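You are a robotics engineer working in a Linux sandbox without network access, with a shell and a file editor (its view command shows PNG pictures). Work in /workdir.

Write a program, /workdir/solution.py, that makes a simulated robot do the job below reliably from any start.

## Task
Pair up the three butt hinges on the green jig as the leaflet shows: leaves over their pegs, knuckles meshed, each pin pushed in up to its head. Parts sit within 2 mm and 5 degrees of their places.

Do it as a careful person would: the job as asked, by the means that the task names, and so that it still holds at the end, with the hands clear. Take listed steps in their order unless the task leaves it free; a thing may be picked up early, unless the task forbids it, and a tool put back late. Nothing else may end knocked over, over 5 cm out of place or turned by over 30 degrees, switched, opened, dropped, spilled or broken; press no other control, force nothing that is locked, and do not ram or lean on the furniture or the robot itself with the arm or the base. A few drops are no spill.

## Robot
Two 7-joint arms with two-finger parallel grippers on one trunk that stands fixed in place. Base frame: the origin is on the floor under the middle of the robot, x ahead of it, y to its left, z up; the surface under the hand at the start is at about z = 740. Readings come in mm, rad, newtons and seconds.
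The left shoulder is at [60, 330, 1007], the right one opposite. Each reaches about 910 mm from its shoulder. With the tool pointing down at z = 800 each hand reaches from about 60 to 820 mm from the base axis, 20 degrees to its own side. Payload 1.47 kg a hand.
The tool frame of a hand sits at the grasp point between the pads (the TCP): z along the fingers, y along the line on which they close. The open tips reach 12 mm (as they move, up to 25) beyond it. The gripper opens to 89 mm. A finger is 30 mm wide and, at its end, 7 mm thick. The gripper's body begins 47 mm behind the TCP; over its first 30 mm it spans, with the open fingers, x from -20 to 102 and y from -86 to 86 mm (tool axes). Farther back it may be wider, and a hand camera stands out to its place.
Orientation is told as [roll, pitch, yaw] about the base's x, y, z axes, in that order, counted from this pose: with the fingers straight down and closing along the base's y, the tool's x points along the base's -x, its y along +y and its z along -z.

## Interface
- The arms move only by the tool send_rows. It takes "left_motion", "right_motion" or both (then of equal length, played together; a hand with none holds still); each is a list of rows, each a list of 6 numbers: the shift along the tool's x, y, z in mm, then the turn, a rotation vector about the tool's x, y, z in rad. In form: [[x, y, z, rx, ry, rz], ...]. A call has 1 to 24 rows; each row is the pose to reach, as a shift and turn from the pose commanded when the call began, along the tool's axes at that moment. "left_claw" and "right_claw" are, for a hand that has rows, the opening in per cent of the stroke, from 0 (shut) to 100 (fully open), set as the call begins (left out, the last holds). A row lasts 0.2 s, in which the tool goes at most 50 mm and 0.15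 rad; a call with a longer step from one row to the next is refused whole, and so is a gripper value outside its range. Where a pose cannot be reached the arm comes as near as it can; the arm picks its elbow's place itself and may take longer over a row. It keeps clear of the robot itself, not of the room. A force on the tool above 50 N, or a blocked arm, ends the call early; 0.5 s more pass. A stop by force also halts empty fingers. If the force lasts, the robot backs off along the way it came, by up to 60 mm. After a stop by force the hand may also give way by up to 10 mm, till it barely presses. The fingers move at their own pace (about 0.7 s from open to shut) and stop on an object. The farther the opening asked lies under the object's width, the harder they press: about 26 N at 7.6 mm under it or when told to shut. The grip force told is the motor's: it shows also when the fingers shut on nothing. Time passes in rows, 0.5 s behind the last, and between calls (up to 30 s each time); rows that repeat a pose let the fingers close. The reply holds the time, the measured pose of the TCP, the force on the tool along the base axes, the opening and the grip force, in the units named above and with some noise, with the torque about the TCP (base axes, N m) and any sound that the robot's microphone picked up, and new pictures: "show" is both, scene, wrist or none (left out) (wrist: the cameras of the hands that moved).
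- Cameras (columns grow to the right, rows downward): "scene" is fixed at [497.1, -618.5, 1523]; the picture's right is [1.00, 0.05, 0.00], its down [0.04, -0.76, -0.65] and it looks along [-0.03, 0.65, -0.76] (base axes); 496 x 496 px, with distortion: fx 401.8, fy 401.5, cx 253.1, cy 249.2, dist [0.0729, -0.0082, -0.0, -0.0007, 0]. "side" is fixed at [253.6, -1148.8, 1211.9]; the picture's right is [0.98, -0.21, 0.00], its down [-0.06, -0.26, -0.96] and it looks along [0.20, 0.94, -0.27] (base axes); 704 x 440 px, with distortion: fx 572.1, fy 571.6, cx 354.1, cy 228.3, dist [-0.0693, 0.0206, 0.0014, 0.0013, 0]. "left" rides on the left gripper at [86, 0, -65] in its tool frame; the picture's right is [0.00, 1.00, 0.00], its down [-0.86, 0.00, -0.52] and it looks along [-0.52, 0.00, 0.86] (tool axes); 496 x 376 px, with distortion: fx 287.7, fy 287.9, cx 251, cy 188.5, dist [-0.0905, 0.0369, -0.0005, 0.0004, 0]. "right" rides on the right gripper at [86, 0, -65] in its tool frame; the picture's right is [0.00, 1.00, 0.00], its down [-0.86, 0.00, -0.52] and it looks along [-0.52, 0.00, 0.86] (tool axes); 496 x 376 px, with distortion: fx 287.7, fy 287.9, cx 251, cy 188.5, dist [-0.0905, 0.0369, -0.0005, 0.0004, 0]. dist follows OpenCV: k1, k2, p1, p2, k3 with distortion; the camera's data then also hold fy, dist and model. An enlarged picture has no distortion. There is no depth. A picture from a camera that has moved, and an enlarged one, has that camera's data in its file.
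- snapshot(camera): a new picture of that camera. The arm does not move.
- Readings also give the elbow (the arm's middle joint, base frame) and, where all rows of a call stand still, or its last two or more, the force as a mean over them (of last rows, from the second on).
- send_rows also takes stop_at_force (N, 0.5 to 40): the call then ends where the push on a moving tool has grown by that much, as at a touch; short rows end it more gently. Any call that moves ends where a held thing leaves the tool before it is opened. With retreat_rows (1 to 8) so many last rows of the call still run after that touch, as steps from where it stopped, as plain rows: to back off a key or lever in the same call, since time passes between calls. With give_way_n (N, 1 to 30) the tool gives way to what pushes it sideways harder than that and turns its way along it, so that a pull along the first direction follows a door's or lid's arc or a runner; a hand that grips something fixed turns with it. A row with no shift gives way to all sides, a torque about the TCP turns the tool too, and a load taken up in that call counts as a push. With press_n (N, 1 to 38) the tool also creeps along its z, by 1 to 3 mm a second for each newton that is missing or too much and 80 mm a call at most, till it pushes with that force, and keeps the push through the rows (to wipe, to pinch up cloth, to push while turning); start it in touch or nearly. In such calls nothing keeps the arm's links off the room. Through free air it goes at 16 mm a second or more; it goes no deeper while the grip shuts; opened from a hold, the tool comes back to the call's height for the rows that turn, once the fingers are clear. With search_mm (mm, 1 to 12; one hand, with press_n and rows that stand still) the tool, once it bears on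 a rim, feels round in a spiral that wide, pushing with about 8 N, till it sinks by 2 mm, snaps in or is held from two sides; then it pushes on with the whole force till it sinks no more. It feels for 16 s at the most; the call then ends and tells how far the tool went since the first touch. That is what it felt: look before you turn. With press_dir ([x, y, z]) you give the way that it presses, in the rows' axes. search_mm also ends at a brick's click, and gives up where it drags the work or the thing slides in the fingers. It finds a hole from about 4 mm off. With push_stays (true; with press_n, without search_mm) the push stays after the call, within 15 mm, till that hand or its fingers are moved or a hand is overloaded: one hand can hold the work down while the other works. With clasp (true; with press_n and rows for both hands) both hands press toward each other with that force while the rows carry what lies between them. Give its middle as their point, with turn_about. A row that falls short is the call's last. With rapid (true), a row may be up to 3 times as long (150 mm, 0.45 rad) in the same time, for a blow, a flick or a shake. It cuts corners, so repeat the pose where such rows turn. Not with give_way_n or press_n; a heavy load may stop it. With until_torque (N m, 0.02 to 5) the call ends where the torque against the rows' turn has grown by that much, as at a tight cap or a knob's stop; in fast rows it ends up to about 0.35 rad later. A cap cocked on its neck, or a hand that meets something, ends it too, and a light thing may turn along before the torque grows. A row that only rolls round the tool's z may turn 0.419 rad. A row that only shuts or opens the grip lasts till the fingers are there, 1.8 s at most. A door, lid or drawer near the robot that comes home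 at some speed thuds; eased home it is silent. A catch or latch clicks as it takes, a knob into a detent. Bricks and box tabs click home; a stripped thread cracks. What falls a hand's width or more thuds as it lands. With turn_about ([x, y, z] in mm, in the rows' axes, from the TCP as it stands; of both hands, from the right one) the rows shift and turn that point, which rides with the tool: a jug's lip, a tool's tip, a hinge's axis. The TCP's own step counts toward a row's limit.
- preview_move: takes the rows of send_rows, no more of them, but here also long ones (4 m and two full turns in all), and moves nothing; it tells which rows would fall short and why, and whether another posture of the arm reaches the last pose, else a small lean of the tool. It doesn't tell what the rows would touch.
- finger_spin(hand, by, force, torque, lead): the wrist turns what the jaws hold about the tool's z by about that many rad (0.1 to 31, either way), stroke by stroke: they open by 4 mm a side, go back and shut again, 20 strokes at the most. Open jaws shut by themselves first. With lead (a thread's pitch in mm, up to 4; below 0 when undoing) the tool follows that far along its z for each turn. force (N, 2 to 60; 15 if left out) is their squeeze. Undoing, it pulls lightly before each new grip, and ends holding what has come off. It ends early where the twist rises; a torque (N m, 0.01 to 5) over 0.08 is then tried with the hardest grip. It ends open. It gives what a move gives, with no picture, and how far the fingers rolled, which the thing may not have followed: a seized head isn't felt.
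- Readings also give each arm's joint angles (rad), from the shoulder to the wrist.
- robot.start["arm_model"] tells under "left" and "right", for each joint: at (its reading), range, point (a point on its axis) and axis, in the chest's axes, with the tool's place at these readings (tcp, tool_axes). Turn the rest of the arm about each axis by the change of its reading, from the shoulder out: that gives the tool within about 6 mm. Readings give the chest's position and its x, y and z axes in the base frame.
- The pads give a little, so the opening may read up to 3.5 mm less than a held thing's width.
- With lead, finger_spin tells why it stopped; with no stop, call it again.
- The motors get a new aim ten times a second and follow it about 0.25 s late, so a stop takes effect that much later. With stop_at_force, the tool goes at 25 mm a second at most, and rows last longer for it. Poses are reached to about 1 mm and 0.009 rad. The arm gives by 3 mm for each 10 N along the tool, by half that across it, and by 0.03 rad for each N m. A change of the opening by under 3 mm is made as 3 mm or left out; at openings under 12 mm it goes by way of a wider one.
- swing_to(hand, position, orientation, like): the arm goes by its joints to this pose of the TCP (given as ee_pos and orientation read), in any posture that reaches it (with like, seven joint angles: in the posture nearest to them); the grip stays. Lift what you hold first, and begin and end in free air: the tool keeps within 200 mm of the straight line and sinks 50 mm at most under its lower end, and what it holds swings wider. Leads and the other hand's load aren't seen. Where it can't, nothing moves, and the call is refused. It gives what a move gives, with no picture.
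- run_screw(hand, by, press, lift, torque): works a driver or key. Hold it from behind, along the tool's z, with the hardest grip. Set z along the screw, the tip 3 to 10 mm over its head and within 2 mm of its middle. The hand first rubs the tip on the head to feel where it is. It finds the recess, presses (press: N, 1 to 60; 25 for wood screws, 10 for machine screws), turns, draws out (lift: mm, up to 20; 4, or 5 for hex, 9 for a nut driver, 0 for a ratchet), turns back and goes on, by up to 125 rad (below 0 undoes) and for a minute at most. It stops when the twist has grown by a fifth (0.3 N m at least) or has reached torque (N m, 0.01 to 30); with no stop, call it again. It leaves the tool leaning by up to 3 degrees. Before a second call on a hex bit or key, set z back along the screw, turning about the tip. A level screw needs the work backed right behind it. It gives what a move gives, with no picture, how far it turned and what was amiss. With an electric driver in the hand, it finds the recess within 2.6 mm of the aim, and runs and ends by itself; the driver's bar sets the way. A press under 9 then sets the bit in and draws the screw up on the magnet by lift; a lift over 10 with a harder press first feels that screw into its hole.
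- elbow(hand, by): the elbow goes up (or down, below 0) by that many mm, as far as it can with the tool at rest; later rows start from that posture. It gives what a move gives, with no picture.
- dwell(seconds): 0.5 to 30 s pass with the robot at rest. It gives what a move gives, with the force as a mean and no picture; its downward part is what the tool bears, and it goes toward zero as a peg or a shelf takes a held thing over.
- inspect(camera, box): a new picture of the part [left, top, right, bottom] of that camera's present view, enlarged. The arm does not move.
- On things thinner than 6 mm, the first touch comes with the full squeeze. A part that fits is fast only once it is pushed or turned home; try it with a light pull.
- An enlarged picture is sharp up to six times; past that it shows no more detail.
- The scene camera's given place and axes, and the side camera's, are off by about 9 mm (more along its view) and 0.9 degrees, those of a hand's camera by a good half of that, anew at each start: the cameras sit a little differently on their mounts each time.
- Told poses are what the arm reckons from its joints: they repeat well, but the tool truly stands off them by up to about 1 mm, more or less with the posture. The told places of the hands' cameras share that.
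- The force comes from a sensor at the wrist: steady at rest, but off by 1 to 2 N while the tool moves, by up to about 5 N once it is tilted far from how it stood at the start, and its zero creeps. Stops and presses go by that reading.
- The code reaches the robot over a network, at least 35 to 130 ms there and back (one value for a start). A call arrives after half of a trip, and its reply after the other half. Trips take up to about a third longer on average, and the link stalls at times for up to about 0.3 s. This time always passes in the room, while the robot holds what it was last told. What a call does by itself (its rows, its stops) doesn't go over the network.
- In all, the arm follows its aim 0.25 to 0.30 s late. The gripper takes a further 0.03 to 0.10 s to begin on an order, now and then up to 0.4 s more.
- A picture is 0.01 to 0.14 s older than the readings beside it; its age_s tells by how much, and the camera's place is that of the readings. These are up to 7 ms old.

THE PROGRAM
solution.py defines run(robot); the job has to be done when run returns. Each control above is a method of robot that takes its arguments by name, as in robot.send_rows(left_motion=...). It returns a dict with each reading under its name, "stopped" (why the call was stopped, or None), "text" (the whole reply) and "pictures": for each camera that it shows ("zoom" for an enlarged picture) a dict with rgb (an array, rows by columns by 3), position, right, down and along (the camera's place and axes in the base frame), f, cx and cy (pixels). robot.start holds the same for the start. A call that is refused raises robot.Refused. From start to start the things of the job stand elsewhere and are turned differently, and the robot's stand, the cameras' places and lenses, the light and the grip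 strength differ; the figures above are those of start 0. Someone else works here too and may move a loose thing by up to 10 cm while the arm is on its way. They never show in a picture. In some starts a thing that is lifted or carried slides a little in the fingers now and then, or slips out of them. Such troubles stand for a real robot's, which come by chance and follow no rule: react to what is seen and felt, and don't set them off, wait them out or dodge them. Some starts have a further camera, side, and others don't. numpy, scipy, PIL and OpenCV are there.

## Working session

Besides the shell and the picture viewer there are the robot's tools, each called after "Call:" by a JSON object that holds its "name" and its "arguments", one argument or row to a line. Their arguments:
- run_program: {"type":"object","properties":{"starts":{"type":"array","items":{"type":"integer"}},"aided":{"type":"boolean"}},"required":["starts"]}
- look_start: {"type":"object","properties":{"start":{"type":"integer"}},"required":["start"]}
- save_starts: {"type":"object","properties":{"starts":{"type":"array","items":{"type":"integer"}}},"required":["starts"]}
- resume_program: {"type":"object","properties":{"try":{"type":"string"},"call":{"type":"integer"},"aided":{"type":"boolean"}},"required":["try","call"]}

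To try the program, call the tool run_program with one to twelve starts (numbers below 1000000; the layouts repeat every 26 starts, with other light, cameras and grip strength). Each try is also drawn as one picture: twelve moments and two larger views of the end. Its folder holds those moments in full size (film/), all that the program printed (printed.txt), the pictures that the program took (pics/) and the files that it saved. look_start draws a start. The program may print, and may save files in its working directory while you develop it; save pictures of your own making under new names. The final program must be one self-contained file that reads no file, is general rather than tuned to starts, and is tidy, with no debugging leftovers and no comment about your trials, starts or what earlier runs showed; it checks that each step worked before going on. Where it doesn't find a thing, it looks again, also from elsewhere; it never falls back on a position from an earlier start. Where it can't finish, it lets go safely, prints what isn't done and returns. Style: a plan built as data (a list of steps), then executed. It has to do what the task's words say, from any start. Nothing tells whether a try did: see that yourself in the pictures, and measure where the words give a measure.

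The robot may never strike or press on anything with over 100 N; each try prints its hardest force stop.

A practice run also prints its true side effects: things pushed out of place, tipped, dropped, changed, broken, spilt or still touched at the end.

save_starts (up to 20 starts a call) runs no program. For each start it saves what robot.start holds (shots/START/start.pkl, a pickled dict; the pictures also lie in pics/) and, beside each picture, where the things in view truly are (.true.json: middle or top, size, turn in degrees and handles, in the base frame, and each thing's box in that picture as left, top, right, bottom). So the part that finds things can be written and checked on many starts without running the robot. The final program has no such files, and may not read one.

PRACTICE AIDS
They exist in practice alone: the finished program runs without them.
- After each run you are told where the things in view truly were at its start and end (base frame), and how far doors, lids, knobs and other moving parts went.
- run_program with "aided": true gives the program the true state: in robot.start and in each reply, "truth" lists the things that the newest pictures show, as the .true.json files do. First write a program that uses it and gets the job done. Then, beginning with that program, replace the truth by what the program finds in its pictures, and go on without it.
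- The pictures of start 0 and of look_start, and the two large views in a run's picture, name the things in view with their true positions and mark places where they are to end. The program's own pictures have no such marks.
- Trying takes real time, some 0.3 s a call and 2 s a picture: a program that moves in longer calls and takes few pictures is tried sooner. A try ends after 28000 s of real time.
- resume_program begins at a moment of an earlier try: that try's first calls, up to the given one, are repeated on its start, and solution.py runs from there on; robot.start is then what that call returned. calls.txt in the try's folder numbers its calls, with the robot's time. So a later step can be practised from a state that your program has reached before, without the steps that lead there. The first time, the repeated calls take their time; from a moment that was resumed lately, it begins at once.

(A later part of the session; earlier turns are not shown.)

View /workdir/runs/069_start91/film.png

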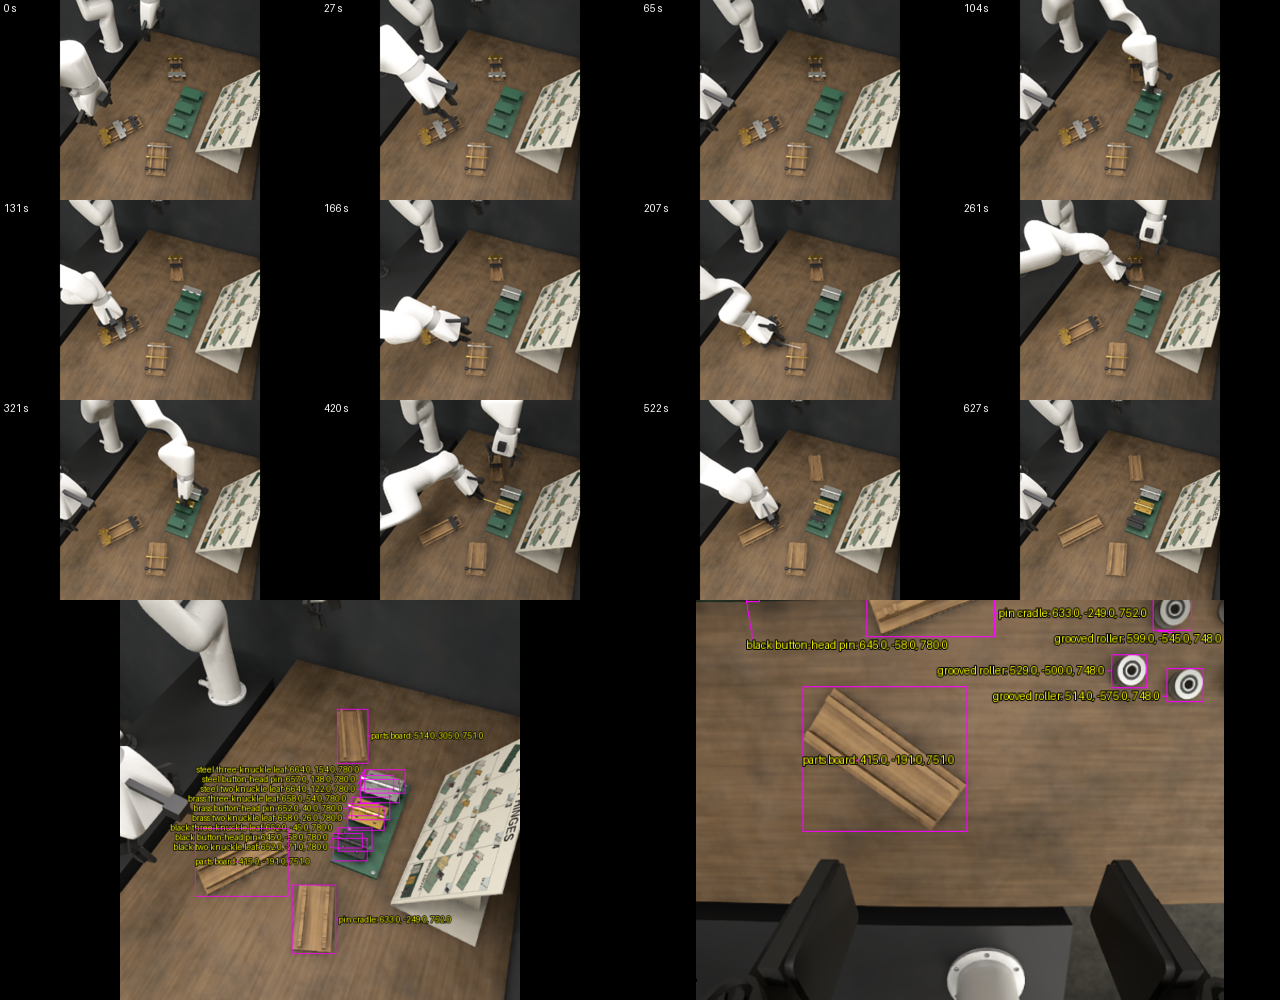

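Call:
{"name": "run_program", "arguments": {
  "starts": [156,157,158,159,160,161,162,163,164,165,166,167],
  "aided": false
}}

```text
start 156: the program ran to its end; ended at 555 s after 336 calls; force stops 0; side effects: none; picture: runs/070_start156/film.png
truly, at the start (base frame, mm): steel three-knuckle leaf middle [378.0, 135.0, 768.0], turned 61.0 degrees; steel two-knuckle leaf middle [466.0, -189.0, 768.0], turned -123.0 degrees; steel button-head pin middle [690.0, -162.0, 765.0], turned -94.0 degrees; brass three-knuckle leaf middle [448.0, 260.0, 768.0], turned 61.0 degrees; brass two-knuckle leaf middle [426.0, -249.0, 768.0], turned -123.0 degrees; brass button-head pin middle [681.0, -212.0, 765.0], turned -94.0 degrees; black three-knuckle leaf middle [413.0, 198.0, 768.0], turned 61.0 degrees; black two-knuckle leaf middle [505.0, -129.0, 768.0], turned -123.0 degrees; black button-head pin middle [671.0, -261.0, 765.0], turned -94.0 degrees; parts board middle [466.0, -189.0, 751.0], turned -123.0 degrees; parts board middle [413.0, 198.0, 751.0], turned -119.0 degrees; pin cradle middle [678.0, -211.0, 752.0], turned -94.0 degrees; grooved roller middle [529.0, -500.0, 748.0], turned -90.0 degrees
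truly, at the end (base frame, mm): steel three-knuckle leaf middle [664.0, 154.0, 780.0], turned 90.0 degrees; steel two-knuckle leaf middle [664.0, 122.0, 780.0], turned -90.0 degrees; steel button-head pin middle [658.0, 138.0, 780.0], turned -90.0 degrees; brass three-knuckle leaf middle [658.0, 54.0, 780.0], turned 90.0 degrees; brass two-knuckle leaf middle [658.0, 25.0, 780.0], turned -90.0 degrees; brass button-head pin middle [652.0, 40.0, 780.0], turned -90.0 degrees; black three-knuckle leaf middle [652.0, -45.0, 780.0], turned 90.0 degrees; black two-knuckle leaf middle [652.0, -71.0, 780.0], turned -90.0 degrees; black button-head pin middle [645.0, -58.0, 780.0], turned -90.0 degrees; parts board middle [466.0, -189.0, 751.0], turned -123.0 degrees; parts board middle [413.0, 198.0, 751.0], turned -119.0 degrees; grooved roller middle [529.0, -500.0, 748.0], turned -90.0 degrees; pin cradle middle [678.0, -212.0, 752.0], turned -94.0 degrees; grooved roller middle [514.0, -575.0, 748.0], turned -90.0 degrees; grooved roller middle [599.0, -545.0, 748.0], turned -90.0 degrees
All three hinges are paired up.

start 157: the program ran to its end; ended at 579 s after 358 calls; force stops 0; side effects: none; picture: runs/070_start157/film.png
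truly, at the start (base frame, mm): steel three-knuckle leaf middle [543.0, 152.0, 768.0], turned 82.0 degrees; steel two-knuckle leaf middle [578.0, -256.0, 768.0], turned -123.0 degrees; steel button-head pin middle [745.0, -251.0, 765.0], turned -90.0 degrees; brass three-knuckle leaf middle [564.0, 294.0, 768.0], turned 82.0 degrees; brass two-knuckle leaf middle [539.0, -317.0, 768.0], turned -123.0 degrees; brass button-head pin middle [739.0, -301.0, 765.0], turned -90.0 degrees; black three-knuckle leaf middle [554.0, 223.0, 768.0], turned 82.0 degrees; black two-knuckle leaf middle [617.0, -196.0, 768.0], turned -123.0 degrees; black button-head pin middle [733.0, -351.0, 765.0], turned -90.0 degrees; parts board middle [554.0, 223.0, 751.0], turned -98.0 degrees; grooved roller middle [564.0, -625.0, 748.0], turned -90.0 degrees; grooved roller middle [569.0, -700.0, 748.0], turned -90.0 degrees; brass wire guide middle [559.0, -785.0, 756.0], turned -90.0 degrees
truly, at the end (base frame, mm): steel three-knuckle leaf middle [714.0, 104.0, 780.0], turned 90.0 degrees; steel two-knuckle leaf middle [714.0, 72.0, 780.0], turned -90.0 degrees; steel button-head pin middle [707.0, 88.0, 780.0], turned -90.0 degrees; brass three-knuckle leaf middle [708.0, 5.0, 780.0], turned 90.0 degrees; brass two-knuckle leaf middle [708.0, -25.0, 780.0], turned -90.0 degrees; brass button-head pin middle [701.0, -10.0, 780.0], turned -90.0 degrees; black three-knuckle leaf middle [702.0, -95.0, 780.0], turned 90.0 degrees; black two-knuckle leaf middle [702.0, -121.0, 780.0], turned -90.0 degrees; black button-head pin middle [695.0, -108.0, 780.0], turned -90.0 degrees; parts board middle [554.0, 223.0, 751.0], turned -98.0 degrees; parts board middle [578.0, -256.0, 751.0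], turned -123.0 degrees; grooved roller middle [579.0, -550.0, 748.0], turned -90.0 degrees; grooved roller middle [564.0, -625.0, 748.0], turned -90.0 degrees
Could not lay the black three-knuckle leaf over its pegs: it slipped out of the fingers.
All three hinges are paired up.

start 158: the program ran to its end; ended at 568 s after 341 calls; force stops 0; side effects: none; picture: runs/070_start158/film.png
truly, at the start (base frame, mm): steel three-knuckle leaf middle [535.0, 74.0, 768.0], turned 111.0 degrees; steel two-knuckle leaf middle [490.0, -315.0, 768.0], turned -124.0 degrees; steel button-head pin middle [692.0, -271.0, 765.0], turned -81.0 degrees; brass three-knuckle leaf middle [485.0, 208.0, 768.0], turned 111.0 degrees; brass two-knuckle leaf middle [450.0, -374.0, 768.0], turned -124.0 degrees; brass button-head pin middle [694.0, -321.0, 765.0], turned -81.0 degrees; black three-knuckle leaf middle [510.0, 141.0, 768.0], turned 111.0 degrees; black two-knuckle leaf middle [531.0, -255.0, 768.0], turned -124.0 degrees; black button-head pin middle [696.0, -372.0, 765.0], turned -81.0 degrees; parts board middle [510.0, 141.0, 751.0], turned -69.0 degrees; parts board middle [490.0, -315.0, 751.0], turned -124.0 degrees
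truly, at the end (base frame, mm): steel three-knuckle leaf middle [664.0, 104.0, 780.0], turned 90.0 degrees; steel two-knuckle leaf middle [664.0, 72.0, 780.0], turned -90.0 degrees; steel button-head pin middle [657.0, 88.0, 780.0], turned -90.0 degrees; brass three-knuckle leaf middle [658.0, 4.0, 780.0], turned 90.0 degrees; brass two-knuckle leaf middle [658.0, -25.0, 780.0], turned -90.0 degrees; brass button-head pin middle [652.0, -10.0, 780.0], turned -90.0 degrees; black three-knuckle leaf middle [652.0, -95.0, 780.0], turned 90.0 degrees; black two-knuckle leaf middle [652.0, -121.0, 780.0], turned -90.0 degrees; black button-head pin middle [645.0, -108.0, 780.0], turned -90.0 degrees; parts board middle [490.0, -315.0, 751.0], turned -124.0 degrees; parts board middle [510.0, 141.0, 751.0], turned -69.0 degrees; grooved roller middle [529.0, -550.0, 748.0], turned -90.0 degrees; pin cradle middle [692.0, -322.0, 752.0], turned -81.0 degrees; grooved roller middle [514.0, -625.0, 748.0], turned -90.0 degrees; grooved roller middle [599.0, -595.0, 748.0], turned -90.0 degrees
All three hinges are paired up.

start 159: the program ran to its end; ended at 586 s after 366 calls; force stops 0; side effects: none; picture: runs/070_start159/film.png
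truly, at the start (base frame, mm): steel three-knuckle leaf middle [472.0, 322.0, 768.0], turned 53.0 degrees; steel two-knuckle leaf middle [422.0, -161.0, 768.0], turned -107.0 degrees; steel button-head pin middle [701.0, -157.0, 765.0], turned -84.0 degrees; brass three-knuckle leaf middle [559.0, 437.0, 768.0], turned 53.0 degrees; brass two-knuckle leaf middle [402.0, -230.0, 768.0], turned -107.0 degrees; brass button-head pin middle [701.0, -208.0, 765.0], turned -84.0 degrees; black three-knuckle leaf middle [515.0, 380.0, 768.0], turned 53.0 degrees; black two-knuckle leaf middle [443.0, -92.0, 768.0], turned -107.0 degrees; black button-head pin middle [700.0, -258.0, 765.0], turned -84.0 degrees; parts board middle [422.0, -161.0, 751.0], turned -107.0 degrees; pin cradle middle [699.0, -207.0, 752.0], turned -84.0 degrees; grooved roller middle [529.0, -450.0, 748.0], turned -90.0 degrees; parts board middle [515.0, 380.0, 751.0], turned -127.0 degrees
truly, at the end (base frame, mm): steel three-knuckle leaf middle [664.0, 204.0, 780.0], turned 90.0 degrees; steel two-knuckle leaf middle [664.0, 172.0, 780.0], turned -90.0 degrees; steel button-head pin middle [658.0, 188.0, 780.0], turned -90.0 degrees; brass three-knuckle leaf middle [658.0, 105.0, 780.0], turned 90.0 degrees; brass two-knuckle leaf middle [658.0, 76.0, 780.0], turned -90.0 degrees; brass button-head pin middle [651.0, 90.0, 780.0], turned -90.0 degrees; black three-knuckle leaf middle [652.0, 5.0, 780.0], turned 91.0 degrees; black two-knuckle leaf middle [652.0, -21.0, 780.0], turned -90.0 degrees; black button-head pin middle [646.0, -8.0, 780.0], turned -90.0 degrees; parts board middle [422.0, -161.0, 751.0], turned -107.0 degrees; parts board middle [515.0, 380.0, 751.0], turned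 -127.0 degrees; grooved roller middle [529.0, -450.0, 748.0], turned -90.0 degrees; grooved roller middle [514.0, -525.0, 748.0], turned -90.0 degrees; pin cradle middle [699.0, -207.0, 752.0], turned -84.0 degrees; grooved roller middle [599.0, -495.0, 748.0], turned -90.0 degrees
Could not push the brass pin in up to its head: it slipped out of the fingers.
All three hinges are paired up.

start 160: the program ran to its end; ended at 596 s after 336 calls; force stops 0; side effects: none; picture: runs/070_start160/film.png
truly, at the start (base frame, mm): steel three-knuckle leaf middle [518.0, 31.0, 768.0], turned 100.0 degrees; steel two-knuckle leaf middle [453.0, -242.0, 768.0], turned -96.0 degrees; steel button-head pin middle [672.0, -284.0, 765.0], turned -64.0 degrees; brass three-knuckle leaf middle [493.0, 173.0, 768.0], turned 100.0 degrees; brass two-knuckle leaf middle [446.0, -313.0, 768.0], turned -96.0 degrees; brass button-head pin middle [688.0, -331.0, 765.0], turned -64.0 degrees; black three-knuckle leaf middle [505.0, 102.0, 768.0], turned 100.0 degrees; black two-knuckle leaf middle [460.0, -170.0, 768.0], turned -96.0 degrees; black button-head pin middle [705.0, -379.0, 765.0], turned -64.0 degrees; parts board middle [505.0, 102.0, 751.0], turned -80.0 degrees; parts board middle [453.0, -242.0, 751.0], turned -96.0 degrees; grooved roller middle [579.0, -600.0, 748.0], turned -90.0 degrees; pin cradle middle [686.0, -332.0, 752.0], turned -64.0 degrees; grooved roller middle [564.0, -675.0, 748.0], turned -90.0 degrees; grooved roller middle [649.0, -645.0, 748.0], turned -90.0 degrees; grooved roller middle [569.0, -750.0, 748.0], turned -90.0 degrees
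truly, at the end (base frame, mm): steel three-knuckle leaf middle [714.0, 54.0, 780.0], turned 90.0 degrees; steel two-knuckle leaf middle [714.0, 22.0, 780.0], turned -90.0 degrees; steel button-head pin middle [707.0, 38.0, 780.0], turned -90.0 degrees; brass three-knuckle leaf middle [708.0, -45.0, 780.0], turned 91.0 degrees; brass two-knuckle leaf middle [708.0, -75.0, 780.0], turned -90.0 degrees; brass button-head pin middle [702.0, -60.0, 780.0], turned -90.0 degrees; black three-knuckle leaf middle [702.0, -145.0, 780.0], turned 90.0 degrees; black two-knuckle leaf middle [702.0, -171.0, 780.0], turned -90.0 degrees; black button-head pin middle [695.0, -158.0, 780.0], turned -90.0 degrees; parts board middle [453.0, -242.0, 751.0], turned -96.0 degrees; parts board middle [505.0, 102.0, 751.0], turned -80.0 degrees; grooved roller middle [579.0, -600.0, 748.0], turned -90.0 degrees; pin cradle middle [686.0, -332.0, 752.0], turned -64.0 degrees; grooved roller middle [564.0, -675.0, 748.0], turned -90.0 degrees
All three hinges are paired up.

start 161: the program ran to its end; ended at 531 s after 333 calls; force stops 0; side effects: none; picture: runs/070_start161/film.png
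truly, at the start (base frame, mm): steel three-knuckle leaf middle [700.0, 321.0, 768.0], turned 70.0 degrees; steel two-knuckle leaf middle [600.0, -262.0, 768.0], turned -66.0 degrees; steel button-head pin middle [754.0, -176.0, 765.0], turned -90.0 degrees; brass three-knuckle leaf middle [749.0, 457.0, 768.0], turned 70.0 degrees; brass two-knuckle leaf middle [630.0, -328.0, 768.0], turned -66.0 degrees; brass button-head pin middle [749.0, -226.0, 765.0], turned -90.0 degrees; black three-knuckle leaf middle [724.0, 389.0, 768.0], turned 70.0 degrees; black two-knuckle leaf middle [571.0, -196.0, 768.0], turned -66.0 degrees; black button-head pin middle [743.0, -276.0, 765.0], turned -90.0 degrees; parts board middle [600.0, -262.0, 751.0], turned -66.0 degrees; pin cradle middle [747.0, -225.0, 752.0], turned -90.0 degrees; grooved roller middle [629.0, -500.0, 748.0], turned -90.0 degrees; parts board middle [724.0, 389.0, 751.0], turned -110.0 degrees; grooved roller middle [614.0, -575.0, 748.0], turned -90.0 degrees
truly, at the end (base frame, mm): steel three-knuckle leaf middle [764.0, 154.0, 780.0], turned 90.0 degrees; steel two-knuckle leaf middle [764.0, 122.0, 780.0], turned -90.0 degrees; steel button-head pin middle [757.0, 138.0, 780.0], turned -90.0 degrees; brass three-knuckle leaf middle [758.0, 55.0, 780.0], turned 90.0 degrees; brass two-knuckle leaf middle [758.0, 26.0, 780.0], turned -90.0 degrees; brass button-head pin middle [751.0, 40.0, 780.0], turned -90.0 degrees; black three-knuckle leaf middle [752.0, -45.0, 780.0], turned 90.0 degrees; black two-knuckle leaf middle [752.0, -71.0, 780.0], turned -90.0 degrees; black button-head pin middle [745.0, -58.0, 780.0], turned -90.0 degrees; parts board middle [600.0, -262.0, 751.0], turned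 -66.0 degrees; grooved roller middle [629.0, -500.0, 748.0], turned -90.0 degrees
All three hinges are paired up.

start 162: the program ran to its end; ended at 540 s after 339 calls; force stops 0; side effects: none; picture: runs/070_start162/film.png
truly, at the start (base frame, mm): steel three-knuckle leaf middle [699.0, 252.0, 768.0], turned 93.0 degrees; steel two-knuckle leaf middle [505.0, -233.0, 768.0], turned -81.0 degrees; steel button-head pin middle [675.0, -241.0, 765.0], turned -80.0 degrees; brass three-knuckle leaf middle [691.0, 396.0, 768.0], turned 93.0 degrees; brass two-knuckle leaf middle [516.0, -305.0, 768.0], turned -81.0 degrees; brass button-head pin middle [678.0, -292.0, 765.0], turned -80.0 degrees; black three-knuckle leaf middle [695.0, 324.0, 768.0], turned 93.0 degrees; black two-knuckle leaf middle [495.0, -162.0, 768.0], turned -81.0 degrees; black button-head pin middle [682.0, -342.0, 765.0], turned -80.0 degrees; parts board middle [505.0, -233.0, 751.0], turned -81.0 degrees; pin cradle middle [676.0, -292.0, 752.0], turned -80.0 degrees
truly, at the end (base frame, mm): steel three-knuckle leaf middle [714.0, 104.0, 780.0], turned 90.0 degrees; steel two-knuckle leaf middle [714.0, 72.0, 780.0], turned -90.0 degrees; steel button-head pin middle [707.0, 88.0, 780.0], turned -90.0 degrees; brass three-knuckle leaf middle [708.0, 4.0, 780.0], turned 90.0 degrees; brass two-knuckle leaf middle [708.0, -25.0, 780.0], turned -90.0 degrees; brass button-head pin middle [702.0, -10.0, 780.0], turned -90.0 degrees; black three-knuckle leaf middle [702.0, -95.0, 780.0], turned 90.0 degrees; black two-knuckle leaf middle [702.0, -121.0, 780.0], turned -90.0 degrees; black button-head pin middle [695.0, -108.0, 780.0], turned -90.0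 degrees; parts board middle [505.0, -233.0, 751.0], turned -81.0 degrees; grooved roller middle [579.0, -550.0, 748.0], turned -90.0 degrees; pin cradle middle [676.0, -292.0, 752.0], turned -79.0 degrees; parts board middle [695.0, 324.0, 751.0], turned -87.0 degrees; grooved roller middle [564.0, -625.0, 748.0], turned -90.0 degrees
All three hinges are paired up.

start 163: the program ran to its end; ended at 538 s after 336 calls; force stops 0; side effects: none; picture: runs/070_start163/film.png
truly, at the start (base frame, mm): steel three-knuckle leaf middle [580.0, 228.0, 768.0], turned 124.0 degrees; steel two-knuckle leaf middle [586.0, -152.0, 768.0], turned -95.0 degrees; steel button-head pin middle [737.0, -145.0, 765.0], turned -80.0 degrees; brass three-knuckle leaf middle [499.0, 347.0, 768.0], turned 124.0 degrees; brass two-knuckle leaf middle [580.0, -224.0, 768.0], turned -95.0 degrees; brass button-head pin middle [739.0, -195.0, 765.0], turned -80.0 degrees; black three-knuckle leaf middle [540.0, 288.0, 768.0], turned 124.0 degrees; black two-knuckle leaf middle [592.0, -80.0, 768.0], turned -95.0 degrees; black button-head pin middle [742.0, -245.0, 765.0], turned -80.0 degrees; parts board middle [586.0, -152.0, 751.0], turned -95.0 degrees; parts board middle [540.0, 288.0, 751.0], turned -56.0 degrees; pin cradle middle [737.0, -195.0, 752.0], turned -80.0 degrees; grooved roller middle [579.0, -450.0, 748.0], turned -90.0 degrees
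truly, at the end (base frame, mm): steel three-knuckle leaf middle [714.0, 204.0, 780.0], turned 90.0 degrees; steel two-knuckle leaf middle [714.0, 172.0, 780.0], turned -90.0 degrees; steel button-head pin middle [708.0, 188.0, 780.0], turned -90.0 degrees; brass three-knuckle leaf middle [708.0, 104.0, 780.0], turned 90.0 degrees; brass two-knuckle leaf middle [708.0, 75.0, 780.0], turned -90.0 degrees; brass button-head pin middle [702.0, 90.0, 780.0], turned -90.0 degrees; black three-knuckle leaf middle [702.0, 5.0, 780.0], turned 91.0 degrees; black two-knuckle leaf middle [702.0, -21.0, 780.0], turned -90.0 degrees; black button-head pin middle [696.0, -8.0, 780.0], turned -90.0 degrees; parts board middle [540.0, 288.0, 751.0], turned -56.0 degrees; parts board middle [586.0, -152.0, 751.0], turned -95.0 degrees; grooved roller middle [579.0, -450.0, 748.0], turned -90.0 degrees; grooved roller middle [564.0, -525.0, 748.0], turned -90.0 degrees
All three hinges are paired up.

start 164: the program ran to its end; ended at 530 s after 336 calls; force stops 0; side effects: none; picture: runs/070_start164/film.png
truly, at the start (base frame, mm): steel three-knuckle leaf middle [697.0, 195.0, 768.0], turned 90.0 degrees; steel two-knuckle leaf middle [577.0, -351.0, 768.0], turned -75.0 degrees; steel button-head pin middle [734.0, -266.0, 765.0], turned -83.0 degrees; brass three-knuckle leaf middle [696.0, 339.0, 768.0], turned 90.0 degrees; brass two-knuckle leaf middle [596.0, -421.0, 768.0], turned -75.0 degrees; brass button-head pin middle [734.0, -317.0, 765.0], turned -83.0 degrees; black three-knuckle leaf middle [696.0, 267.0, 768.0], turned 90.0 degrees; black two-knuckle leaf middle [558.0, -282.0, 768.0], turned -75.0 degrees; black button-head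 pin middle [735.0, -367.0, 765.0], turned -83.0 degrees; parts board middle [577.0, -351.0, 751.0], turned -75.0 degrees; pin cradle middle [732.0, -316.0, 752.0], turned -83.0 degrees; parts board middle [696.0, 267.0, 751.0], turned -90.0 degrees
truly, at the end (base frame, mm): steel three-knuckle leaf middle [714.0, 54.0, 780.0], turned 90.0 degrees; steel two-knuckle leaf middle [714.0, 22.0, 780.0], turned -90.0 degrees; steel button-head pin middle [707.0, 38.0, 780.0], turned -90.0 degrees; brass three-knuckle leaf middle [708.0, -46.0, 780.0], turned 90.0 degrees; brass two-knuckle leaf middle [708.0, -75.0, 780.0], turned -90.0 degrees; brass button-head pin middle [702.0, -60.0, 780.0], turned -90.0 degrees; black three-knuckle leaf middle [702.0, -145.0, 780.0], turned 91.0 degrees; black two-knuckle leaf middle [702.0, -171.0, 780.0], turned -90.0 degrees; black button-head pin middle [696.0, -158.0, 780.0], turned -90.0 degrees; parts board middle [577.0, -351.0, 751.0], turned -75.0 degrees; grooved roller middle [579.0, -600.0, 748.0], turned -90.0 degrees; parts board middle [696.0, 267.0, 751.0], turned -90.0 degrees; grooved roller middle [564.0, -675.0, 748.0], turned -90.0 degrees
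All three hinges are paired up.

start 165: the program ran to its end; ended at 523 s after 333 calls; force stops 0; side effects: none; picture: runs/070_start165/film.png
truly, at the start (base frame, mm): steel three-knuckle leaf middle [607.0, 228.0, 768.0], turned 113.0 degrees; steel two-knuckle leaf middle [573.0, -202.0, 768.0], turned -122.0 degrees; steel button-head pin middle [744.0, -193.0, 765.0], turned -84.0 degrees; brass three-knuckle leaf middle [550.0, 360.0, 768.0], turned 113.0 degrees; brass two-knuckle leaf middle [535.0, -262.0, 768.0], turned -122.0 degrees; brass button-head pin middle [743.0, -243.0, 765.0], turned -84.0 degrees; black three-knuckle leaf middle [578.0, 294.0, 768.0], turned 113.0 degrees; black two-knuckle leaf middle [612.0, -141.0, 768.0], turned -122.0 degrees; black button-head pin middle [742.0, -293.0, 765.0], turned -84.0 degrees; parts board middle [578.0, 294.0, 751.0], turned -67.0 degrees; parts board middle [573.0, -202.0, 751.0], turned -122.0 degrees; grooved roller middle [579.0, -500.0, 748.0], turned -90.0 degrees; pin cradle middle [741.0, -243.0, 752.0], turned -84.0 degrees
truly, at the end (base frame, mm): steel three-knuckle leaf middle [714.0, 154.0, 780.0], turned 90.0 degrees; steel two-knuckle leaf middle [714.0, 122.0, 780.0], turned -90.0 degrees; steel button-head pin middle [707.0, 138.0, 780.0], turned -90.0 degrees; brass three-knuckle leaf middle [708.0, 55.0, 780.0], turned 90.0 degrees; brass two-knuckle leaf middle [708.0, 26.0, 780.0], turned -90.0 degrees; brass button-head pin middle [701.0, 40.0, 780.0], turned -90.0 degrees; black three-knuckle leaf middle [702.0, -45.0, 780.0], turned 91.0 degrees; black two-knuckle leaf middle [702.0, -71.0, 780.0], turned -90.0 degrees; black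 button-head pin middle [696.0, -58.0, 780.0], turned -90.0 degrees; parts board middle [573.0, -202.0, 751.0], turned -122.0 degrees; parts board middle [578.0, 294.0, 751.0], turned -67.0 degrees; grooved roller middle [579.0, -500.0, 748.0], turned -90.0 degrees; grooved roller middle [564.0, -575.0, 748.0], turned -90.0 degrees
All three hinges are paired up.

start 166: the program ran to its end; ended at 559 s after 346 calls; force stops 0; side effects: none; picture: runs/070_start166/film.png
truly, at the start (base frame, mm): steel three-knuckle leaf middle [481.0, 74.0, 768.0], turned 109.0 degrees; steel two-knuckle leaf middle [485.0, -192.0, 768.0], turned -100.0 degrees; steel button-head pin middle [662.0, -246.0, 765.0], turned -85.0 degrees; brass three-knuckle leaf middle [435.0, 211.0, 768.0], turned 109.0 degrees; brass two-knuckle leaf middle [472.0, -263.0, 768.0], turned -100.0 degrees; brass button-head pin middle [660.0, -297.0, 765.0], turned -85.0 degrees; black three-knuckle leaf middle [458.0, 142.0, 768.0], turned 109.0 degrees; black two-knuckle leaf middle [499.0, -121.0, 768.0], turned -100.0 degrees; black button-head pin middle [658.0, -347.0, 765.0], turned -85.0 degrees; parts board middle [485.0, -192.0, 751.0], turned -100.0 degrees; pin cradle middle [658.0, -296.0, 752.0], turned -85.0 degrees; parts board middle [458.0, 142.0, 751.0], turned -71.0 degrees; grooved roller middle [529.0, -550.0, 748.0], turned -90.0 degrees; grooved roller middle [514.0, -625.0, 748.0], turned -90.0 degrees; grooved roller middle [599.0, -595.0, 748.0], turned -90.0 degrees
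truly, at the end (base frame, mm): steel three-knuckle leaf middle [664.0, 104.0, 780.0], turned 90.0 degrees; steel two-knuckle leaf middle [664.0, 72.0, 780.0], turned -90.0 degrees; steel button-head pin middle [658.0, 88.0, 780.0], turned -90.0 degrees; brass three-knuckle leaf middle [658.0, 4.0, 780.0], turned 90.0 degrees; brass two-knuckle leaf middle [658.0, -25.0, 780.0], turned -90.0 degrees; brass button-head pin middle [652.0, -10.0, 780.0], turned -90.0 degrees; black three-knuckle leaf middle [652.0, -95.0, 780.0], turned 91.0 degrees; black two-knuckle leaf middle [652.0, -121.0, 780.0], turned -90.0 degrees; black button-head pin middle [646.0, -108.0, 780.0], turned -89.0 degrees; parts board middle [485.0, -192.0, 751.0], turned -100.0 degrees; parts board middle [458.0, 142.0, 751.0], turned -71.0 degrees; grooved roller middle [529.0, -550.0, 748.0], turned -90.0 degrees; pin cradle middle [658.0, -297.0, 752.0], turned -85.0 degrees; grooved roller middle [514.0, -625.0, 748.0], turned -90.0 degrees; grooved roller middle [599.0, -595.0, 748.0], turned -90.0 degrees
All three hinges are paired up.

start 167: the program ran to its end; ended at 587 s after 333 calls; force stops 0; side effects: none; picture: runs/070_start167/film.png
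truly, at the start (base frame, mm): steel three-knuckle leaf middle [407.0, 110.0, 768.0], turned 67.0 degrees; steel two-knuckle leaf middle [415.0, -235.0, 768.0], turned -108.0 degrees; steel button-head pin middle [630.0, -226.0, 765.0], turned -97.0 degrees; brass three-knuckle leaf middle [464.0, 242.0, 768.0], turned 67.0 degrees; brass two-knuckle leaf middle [393.0, -303.0, 768.0], turned -108.0 degrees; brass button-head pin middle [617.0, -275.0, 765.0], turned -97.0 degrees; black three-knuckle leaf middle [435.0, 176.0, 768.0], turned 67.0 degrees; black two-knuckle leaf middle [437.0, -166.0, 768.0], turned -108.0 degrees; black button-head pin middle [605.0, -324.0, 765.0], turned -97.0 degrees; parts board middle [435.0, 176.0, 751.0], turned -113.0 degrees; parts board middle [415.0, -235.0, 751.0], turned -108.0 degrees; pin cradle middle [615.0, -275.0, 752.0], turned -97.0 degrees
truly, at the end (base frame, mm): steel three-knuckle leaf middle [664.0, 104.0, 780.0], turned 90.0 degrees; steel two-knuckle leaf middle [664.0, 72.0, 780.0], turned -90.0 degrees; steel button-head pin middle [657.0, 88.0, 780.0], turned -90.0 degrees; brass three-knuckle leaf middle [658.0, 5.0, 780.0], turned 90.0 degrees; brass two-knuckle leaf middle [658.0, -25.0, 780.0], turned -91.0 degrees; brass button-head pin middle [651.0, -10.0, 780.0], turned -90.0 degrees; black three-knuckle leaf middle [652.0, -95.0, 780.0], turned 90.0 degrees; black two-knuckle leaf middle [652.0, -121.0, 780.0], turned -90.0 degrees; black button-head pin middle [646.0, -108.0, 780.0], turned -90.0 degrees; parts board middle [415.0, -235.0, 751.0], turned -108.0 degrees; parts board middle [435.0, 176.0, 751.0], turned -113.0 degrees; pin cradle middle [615.0, -275.0, 752.0], turned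 -97.0 degrees; grooved roller middle [529.0, -550.0, 748.0], turned -90.0 degrees; grooved roller middle [514.0, -625.0, 748.0], turned -90.0 degrees; grooved roller middle [599.0, -595.0, 748.0], turned -90.0 degrees
All three hinges are paired up.
```

Call:
{"name": "run_program", "arguments": {
  "starts": [168,181],
  "aided": false
}}

```text
start 168: the program ran to its end; ended at 516 s after 335 calls; force stops 0; side effects: none; picture: runs/071_start168/film.png
truly, at the start (base frame, mm): steel three-knuckle leaf middle [582.0, 285.0, 768.0], turned 107.0 degrees; steel two-knuckle leaf middle [506.0, -105.0, 768.0], turned -92.0 degrees; steel button-head pin middle [636.0, -131.0, 765.0], turned -65.0 degrees; brass three-knuckle leaf middle [540.0, 423.0, 768.0], turned 107.0 degrees; brass two-knuckle leaf middle [504.0, -177.0, 768.0], turned -92.0 degrees; brass button-head pin middle [652.0, -179.0, 765.0], turned -65.0 degrees; black three-knuckle leaf middle [561.0, 354.0, 768.0], turned 107.0 degrees; black two-knuckle leaf middle [508.0, -33.0, 768.0], turned -92.0 degrees; black button-head pin middle [668.0, -227.0, 765.0], turned -65.0 degrees; parts board middle [506.0, -105.0, 751.0], turned -92.0 degrees; pin cradle middle [650.0, -179.0, 752.0], turned -65.0 degrees; parts board middle [561.0, 354.0, 751.0], turned -73.0 degrees
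truly, at the end (base frame, mm): steel three-knuckle leaf middle [664.0, 204.0, 780.0], turned 90.0 degrees; steel two-knuckle leaf middle [664.0, 172.0, 780.0], turned -90.0 degrees; steel button-head pin middle [657.0, 188.0, 780.0], turned -90.0 degrees; brass three-knuckle leaf middle [658.0, 104.0, 780.0], turned 90.0 degrees; brass two-knuckle leaf middle [658.0, 75.0, 780.0], turned -90.0 degrees; brass button-head pin middle [651.0, 90.0, 780.0], turned -90.0 degrees; black three-knuckle leaf middle [652.0, 5.0, 780.0], turned 91.0 degrees; black two-knuckle leaf middle [652.0, -21.0, 780.0], turned -90.0 degrees; black button-head pin middle [646.0, -8.0, 780.0], turned -90.0 degrees; parts board middle [561.0, 354.0, 751.0], turned -73.0 degrees; parts board middle [506.0, -105.0, 751.0], turned -92.0 degrees; grooved roller middle [529.0, -450.0, 748.0], turned -90.0 degrees; pin cradle middle [650.0, -179.0, 752.0], turned -65.0 degrees; grooved roller middle [514.0, -525.0, 748.0], turned -90.0 degrees; grooved roller middle [599.0, -495.0, 748.0], turned -90.0 degrees
All three hinges are paired up.

start 181: the program ran to its end; ended at 550 s after 336 calls; force stops 0; side effects: none; picture: runs/071_start181/film.png
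truly, at the start (base frame, mm): steel three-knuckle leaf middle [522.0, 172.0, 768.0], turned 53.0 degrees; steel two-knuckle leaf middle [484.0, -278.0, 768.0], turned -109.0 degrees; steel button-head pin middle [630.0, -247.0, 765.0], turned -88.0 degrees; brass three-knuckle leaf middle [609.0, 287.0, 768.0], turned 53.0 degrees; brass two-knuckle leaf middle [460.0, -346.0, 768.0], turned -109.0 degrees; brass button-head pin middle [626.0, -298.0, 765.0], turned -88.0 degrees; black three-knuckle leaf middle [566.0, 229.0, 768.0], turned 53.0 degrees; black two-knuckle leaf middle [508.0, -210.0, 768.0], turned -109.0 degrees; black button-head pin middle [623.0, -348.0, 765.0], turned -88.0 degrees; parts board middle [566.0, 229.0, 751.0], turned -127.0 degrees; parts board middle [484.0, -278.0, 751.0], turned -109.0 degrees; pin cradle middle [624.0, -297.0, 752.0], turned -88.0 degrees
truly, at the end (base frame, mm): steel three-knuckle leaf middle [664.0, 104.0, 780.0], turned 90.0 degrees; steel two-knuckle leaf middle [664.0, 72.0, 780.0], turned -90.0 degrees; steel button-head pin middle [657.0, 88.0, 780.0], turned -90.0 degrees; brass three-knuckle leaf middle [658.0, 5.0, 780.0], turned 90.0 degrees; brass two-knuckle leaf middle [658.0, -25.0, 780.0], turned -90.0 degrees; brass button-head pin middle [651.0, -10.0, 780.0], turned -90.0 degrees; black three-knuckle leaf middle [652.0, -95.0, 780.0], turned 90.0 degrees; black two-knuckle leaf middle [652.0, -121.0, 780.0], turned -90.0 degrees; black button-head pin middle [645.0, -108.0, 780.0], turned -90.0 degrees; parts board middle [484.0, -278.0, 751.0], turned -109.0 degrees; parts board middle [566.0, 229.0, 751.0], turned -127.0 degrees; pin cradle middle [624.0, -298.0, 752.0], turned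 -87.0 degrees; grooved roller middle [529.0, -550.0, 748.0], turned -90.0 degrees; grooved roller middle [514.0, -625.0, 748.0], turned -90.0 degrees; grooved roller middle [599.0, -595.0, 748.0], turned -90.0 degrees
All three hinges are paired up.
```

```bash
cd /workdir; cmp solution.py old/solution_069.py && echo unchanged; grep -c "" solution.py; grep -H "Could not\|Not done" runs/069_*/printed.txt runs/07[01]_*/printed.txt
```

```text
unchanged
1693
runs/069_start102/printed.txt:Could not lay the black two-knuckle leaf over its pegs: it slipped out of the fingers.
runs/069_start91/printed.txt:Could not push the steel pin in up to its head: it slipped out of the fingers.
runs/069_start91/printed.txt:Could not push the steel pin in up to its head: it slipped out of the fingers.
runs/069_start92/printed.txt:Could not push the steel pin in up to its head: it slipped out of the fingers.
runs/069_start98/printed.txt:Could not lay the steel three-knuckle leaf over its pegs: it slipped out of the fingers.
runs/070_start157/printed.txt:Could not lay the black three-knuckle leaf over its pegs: it slipped out of the fingers.
runs/070_start159/printed.txt:Could not push the brass pin in up to its head: it slipped out of the fingers.
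```

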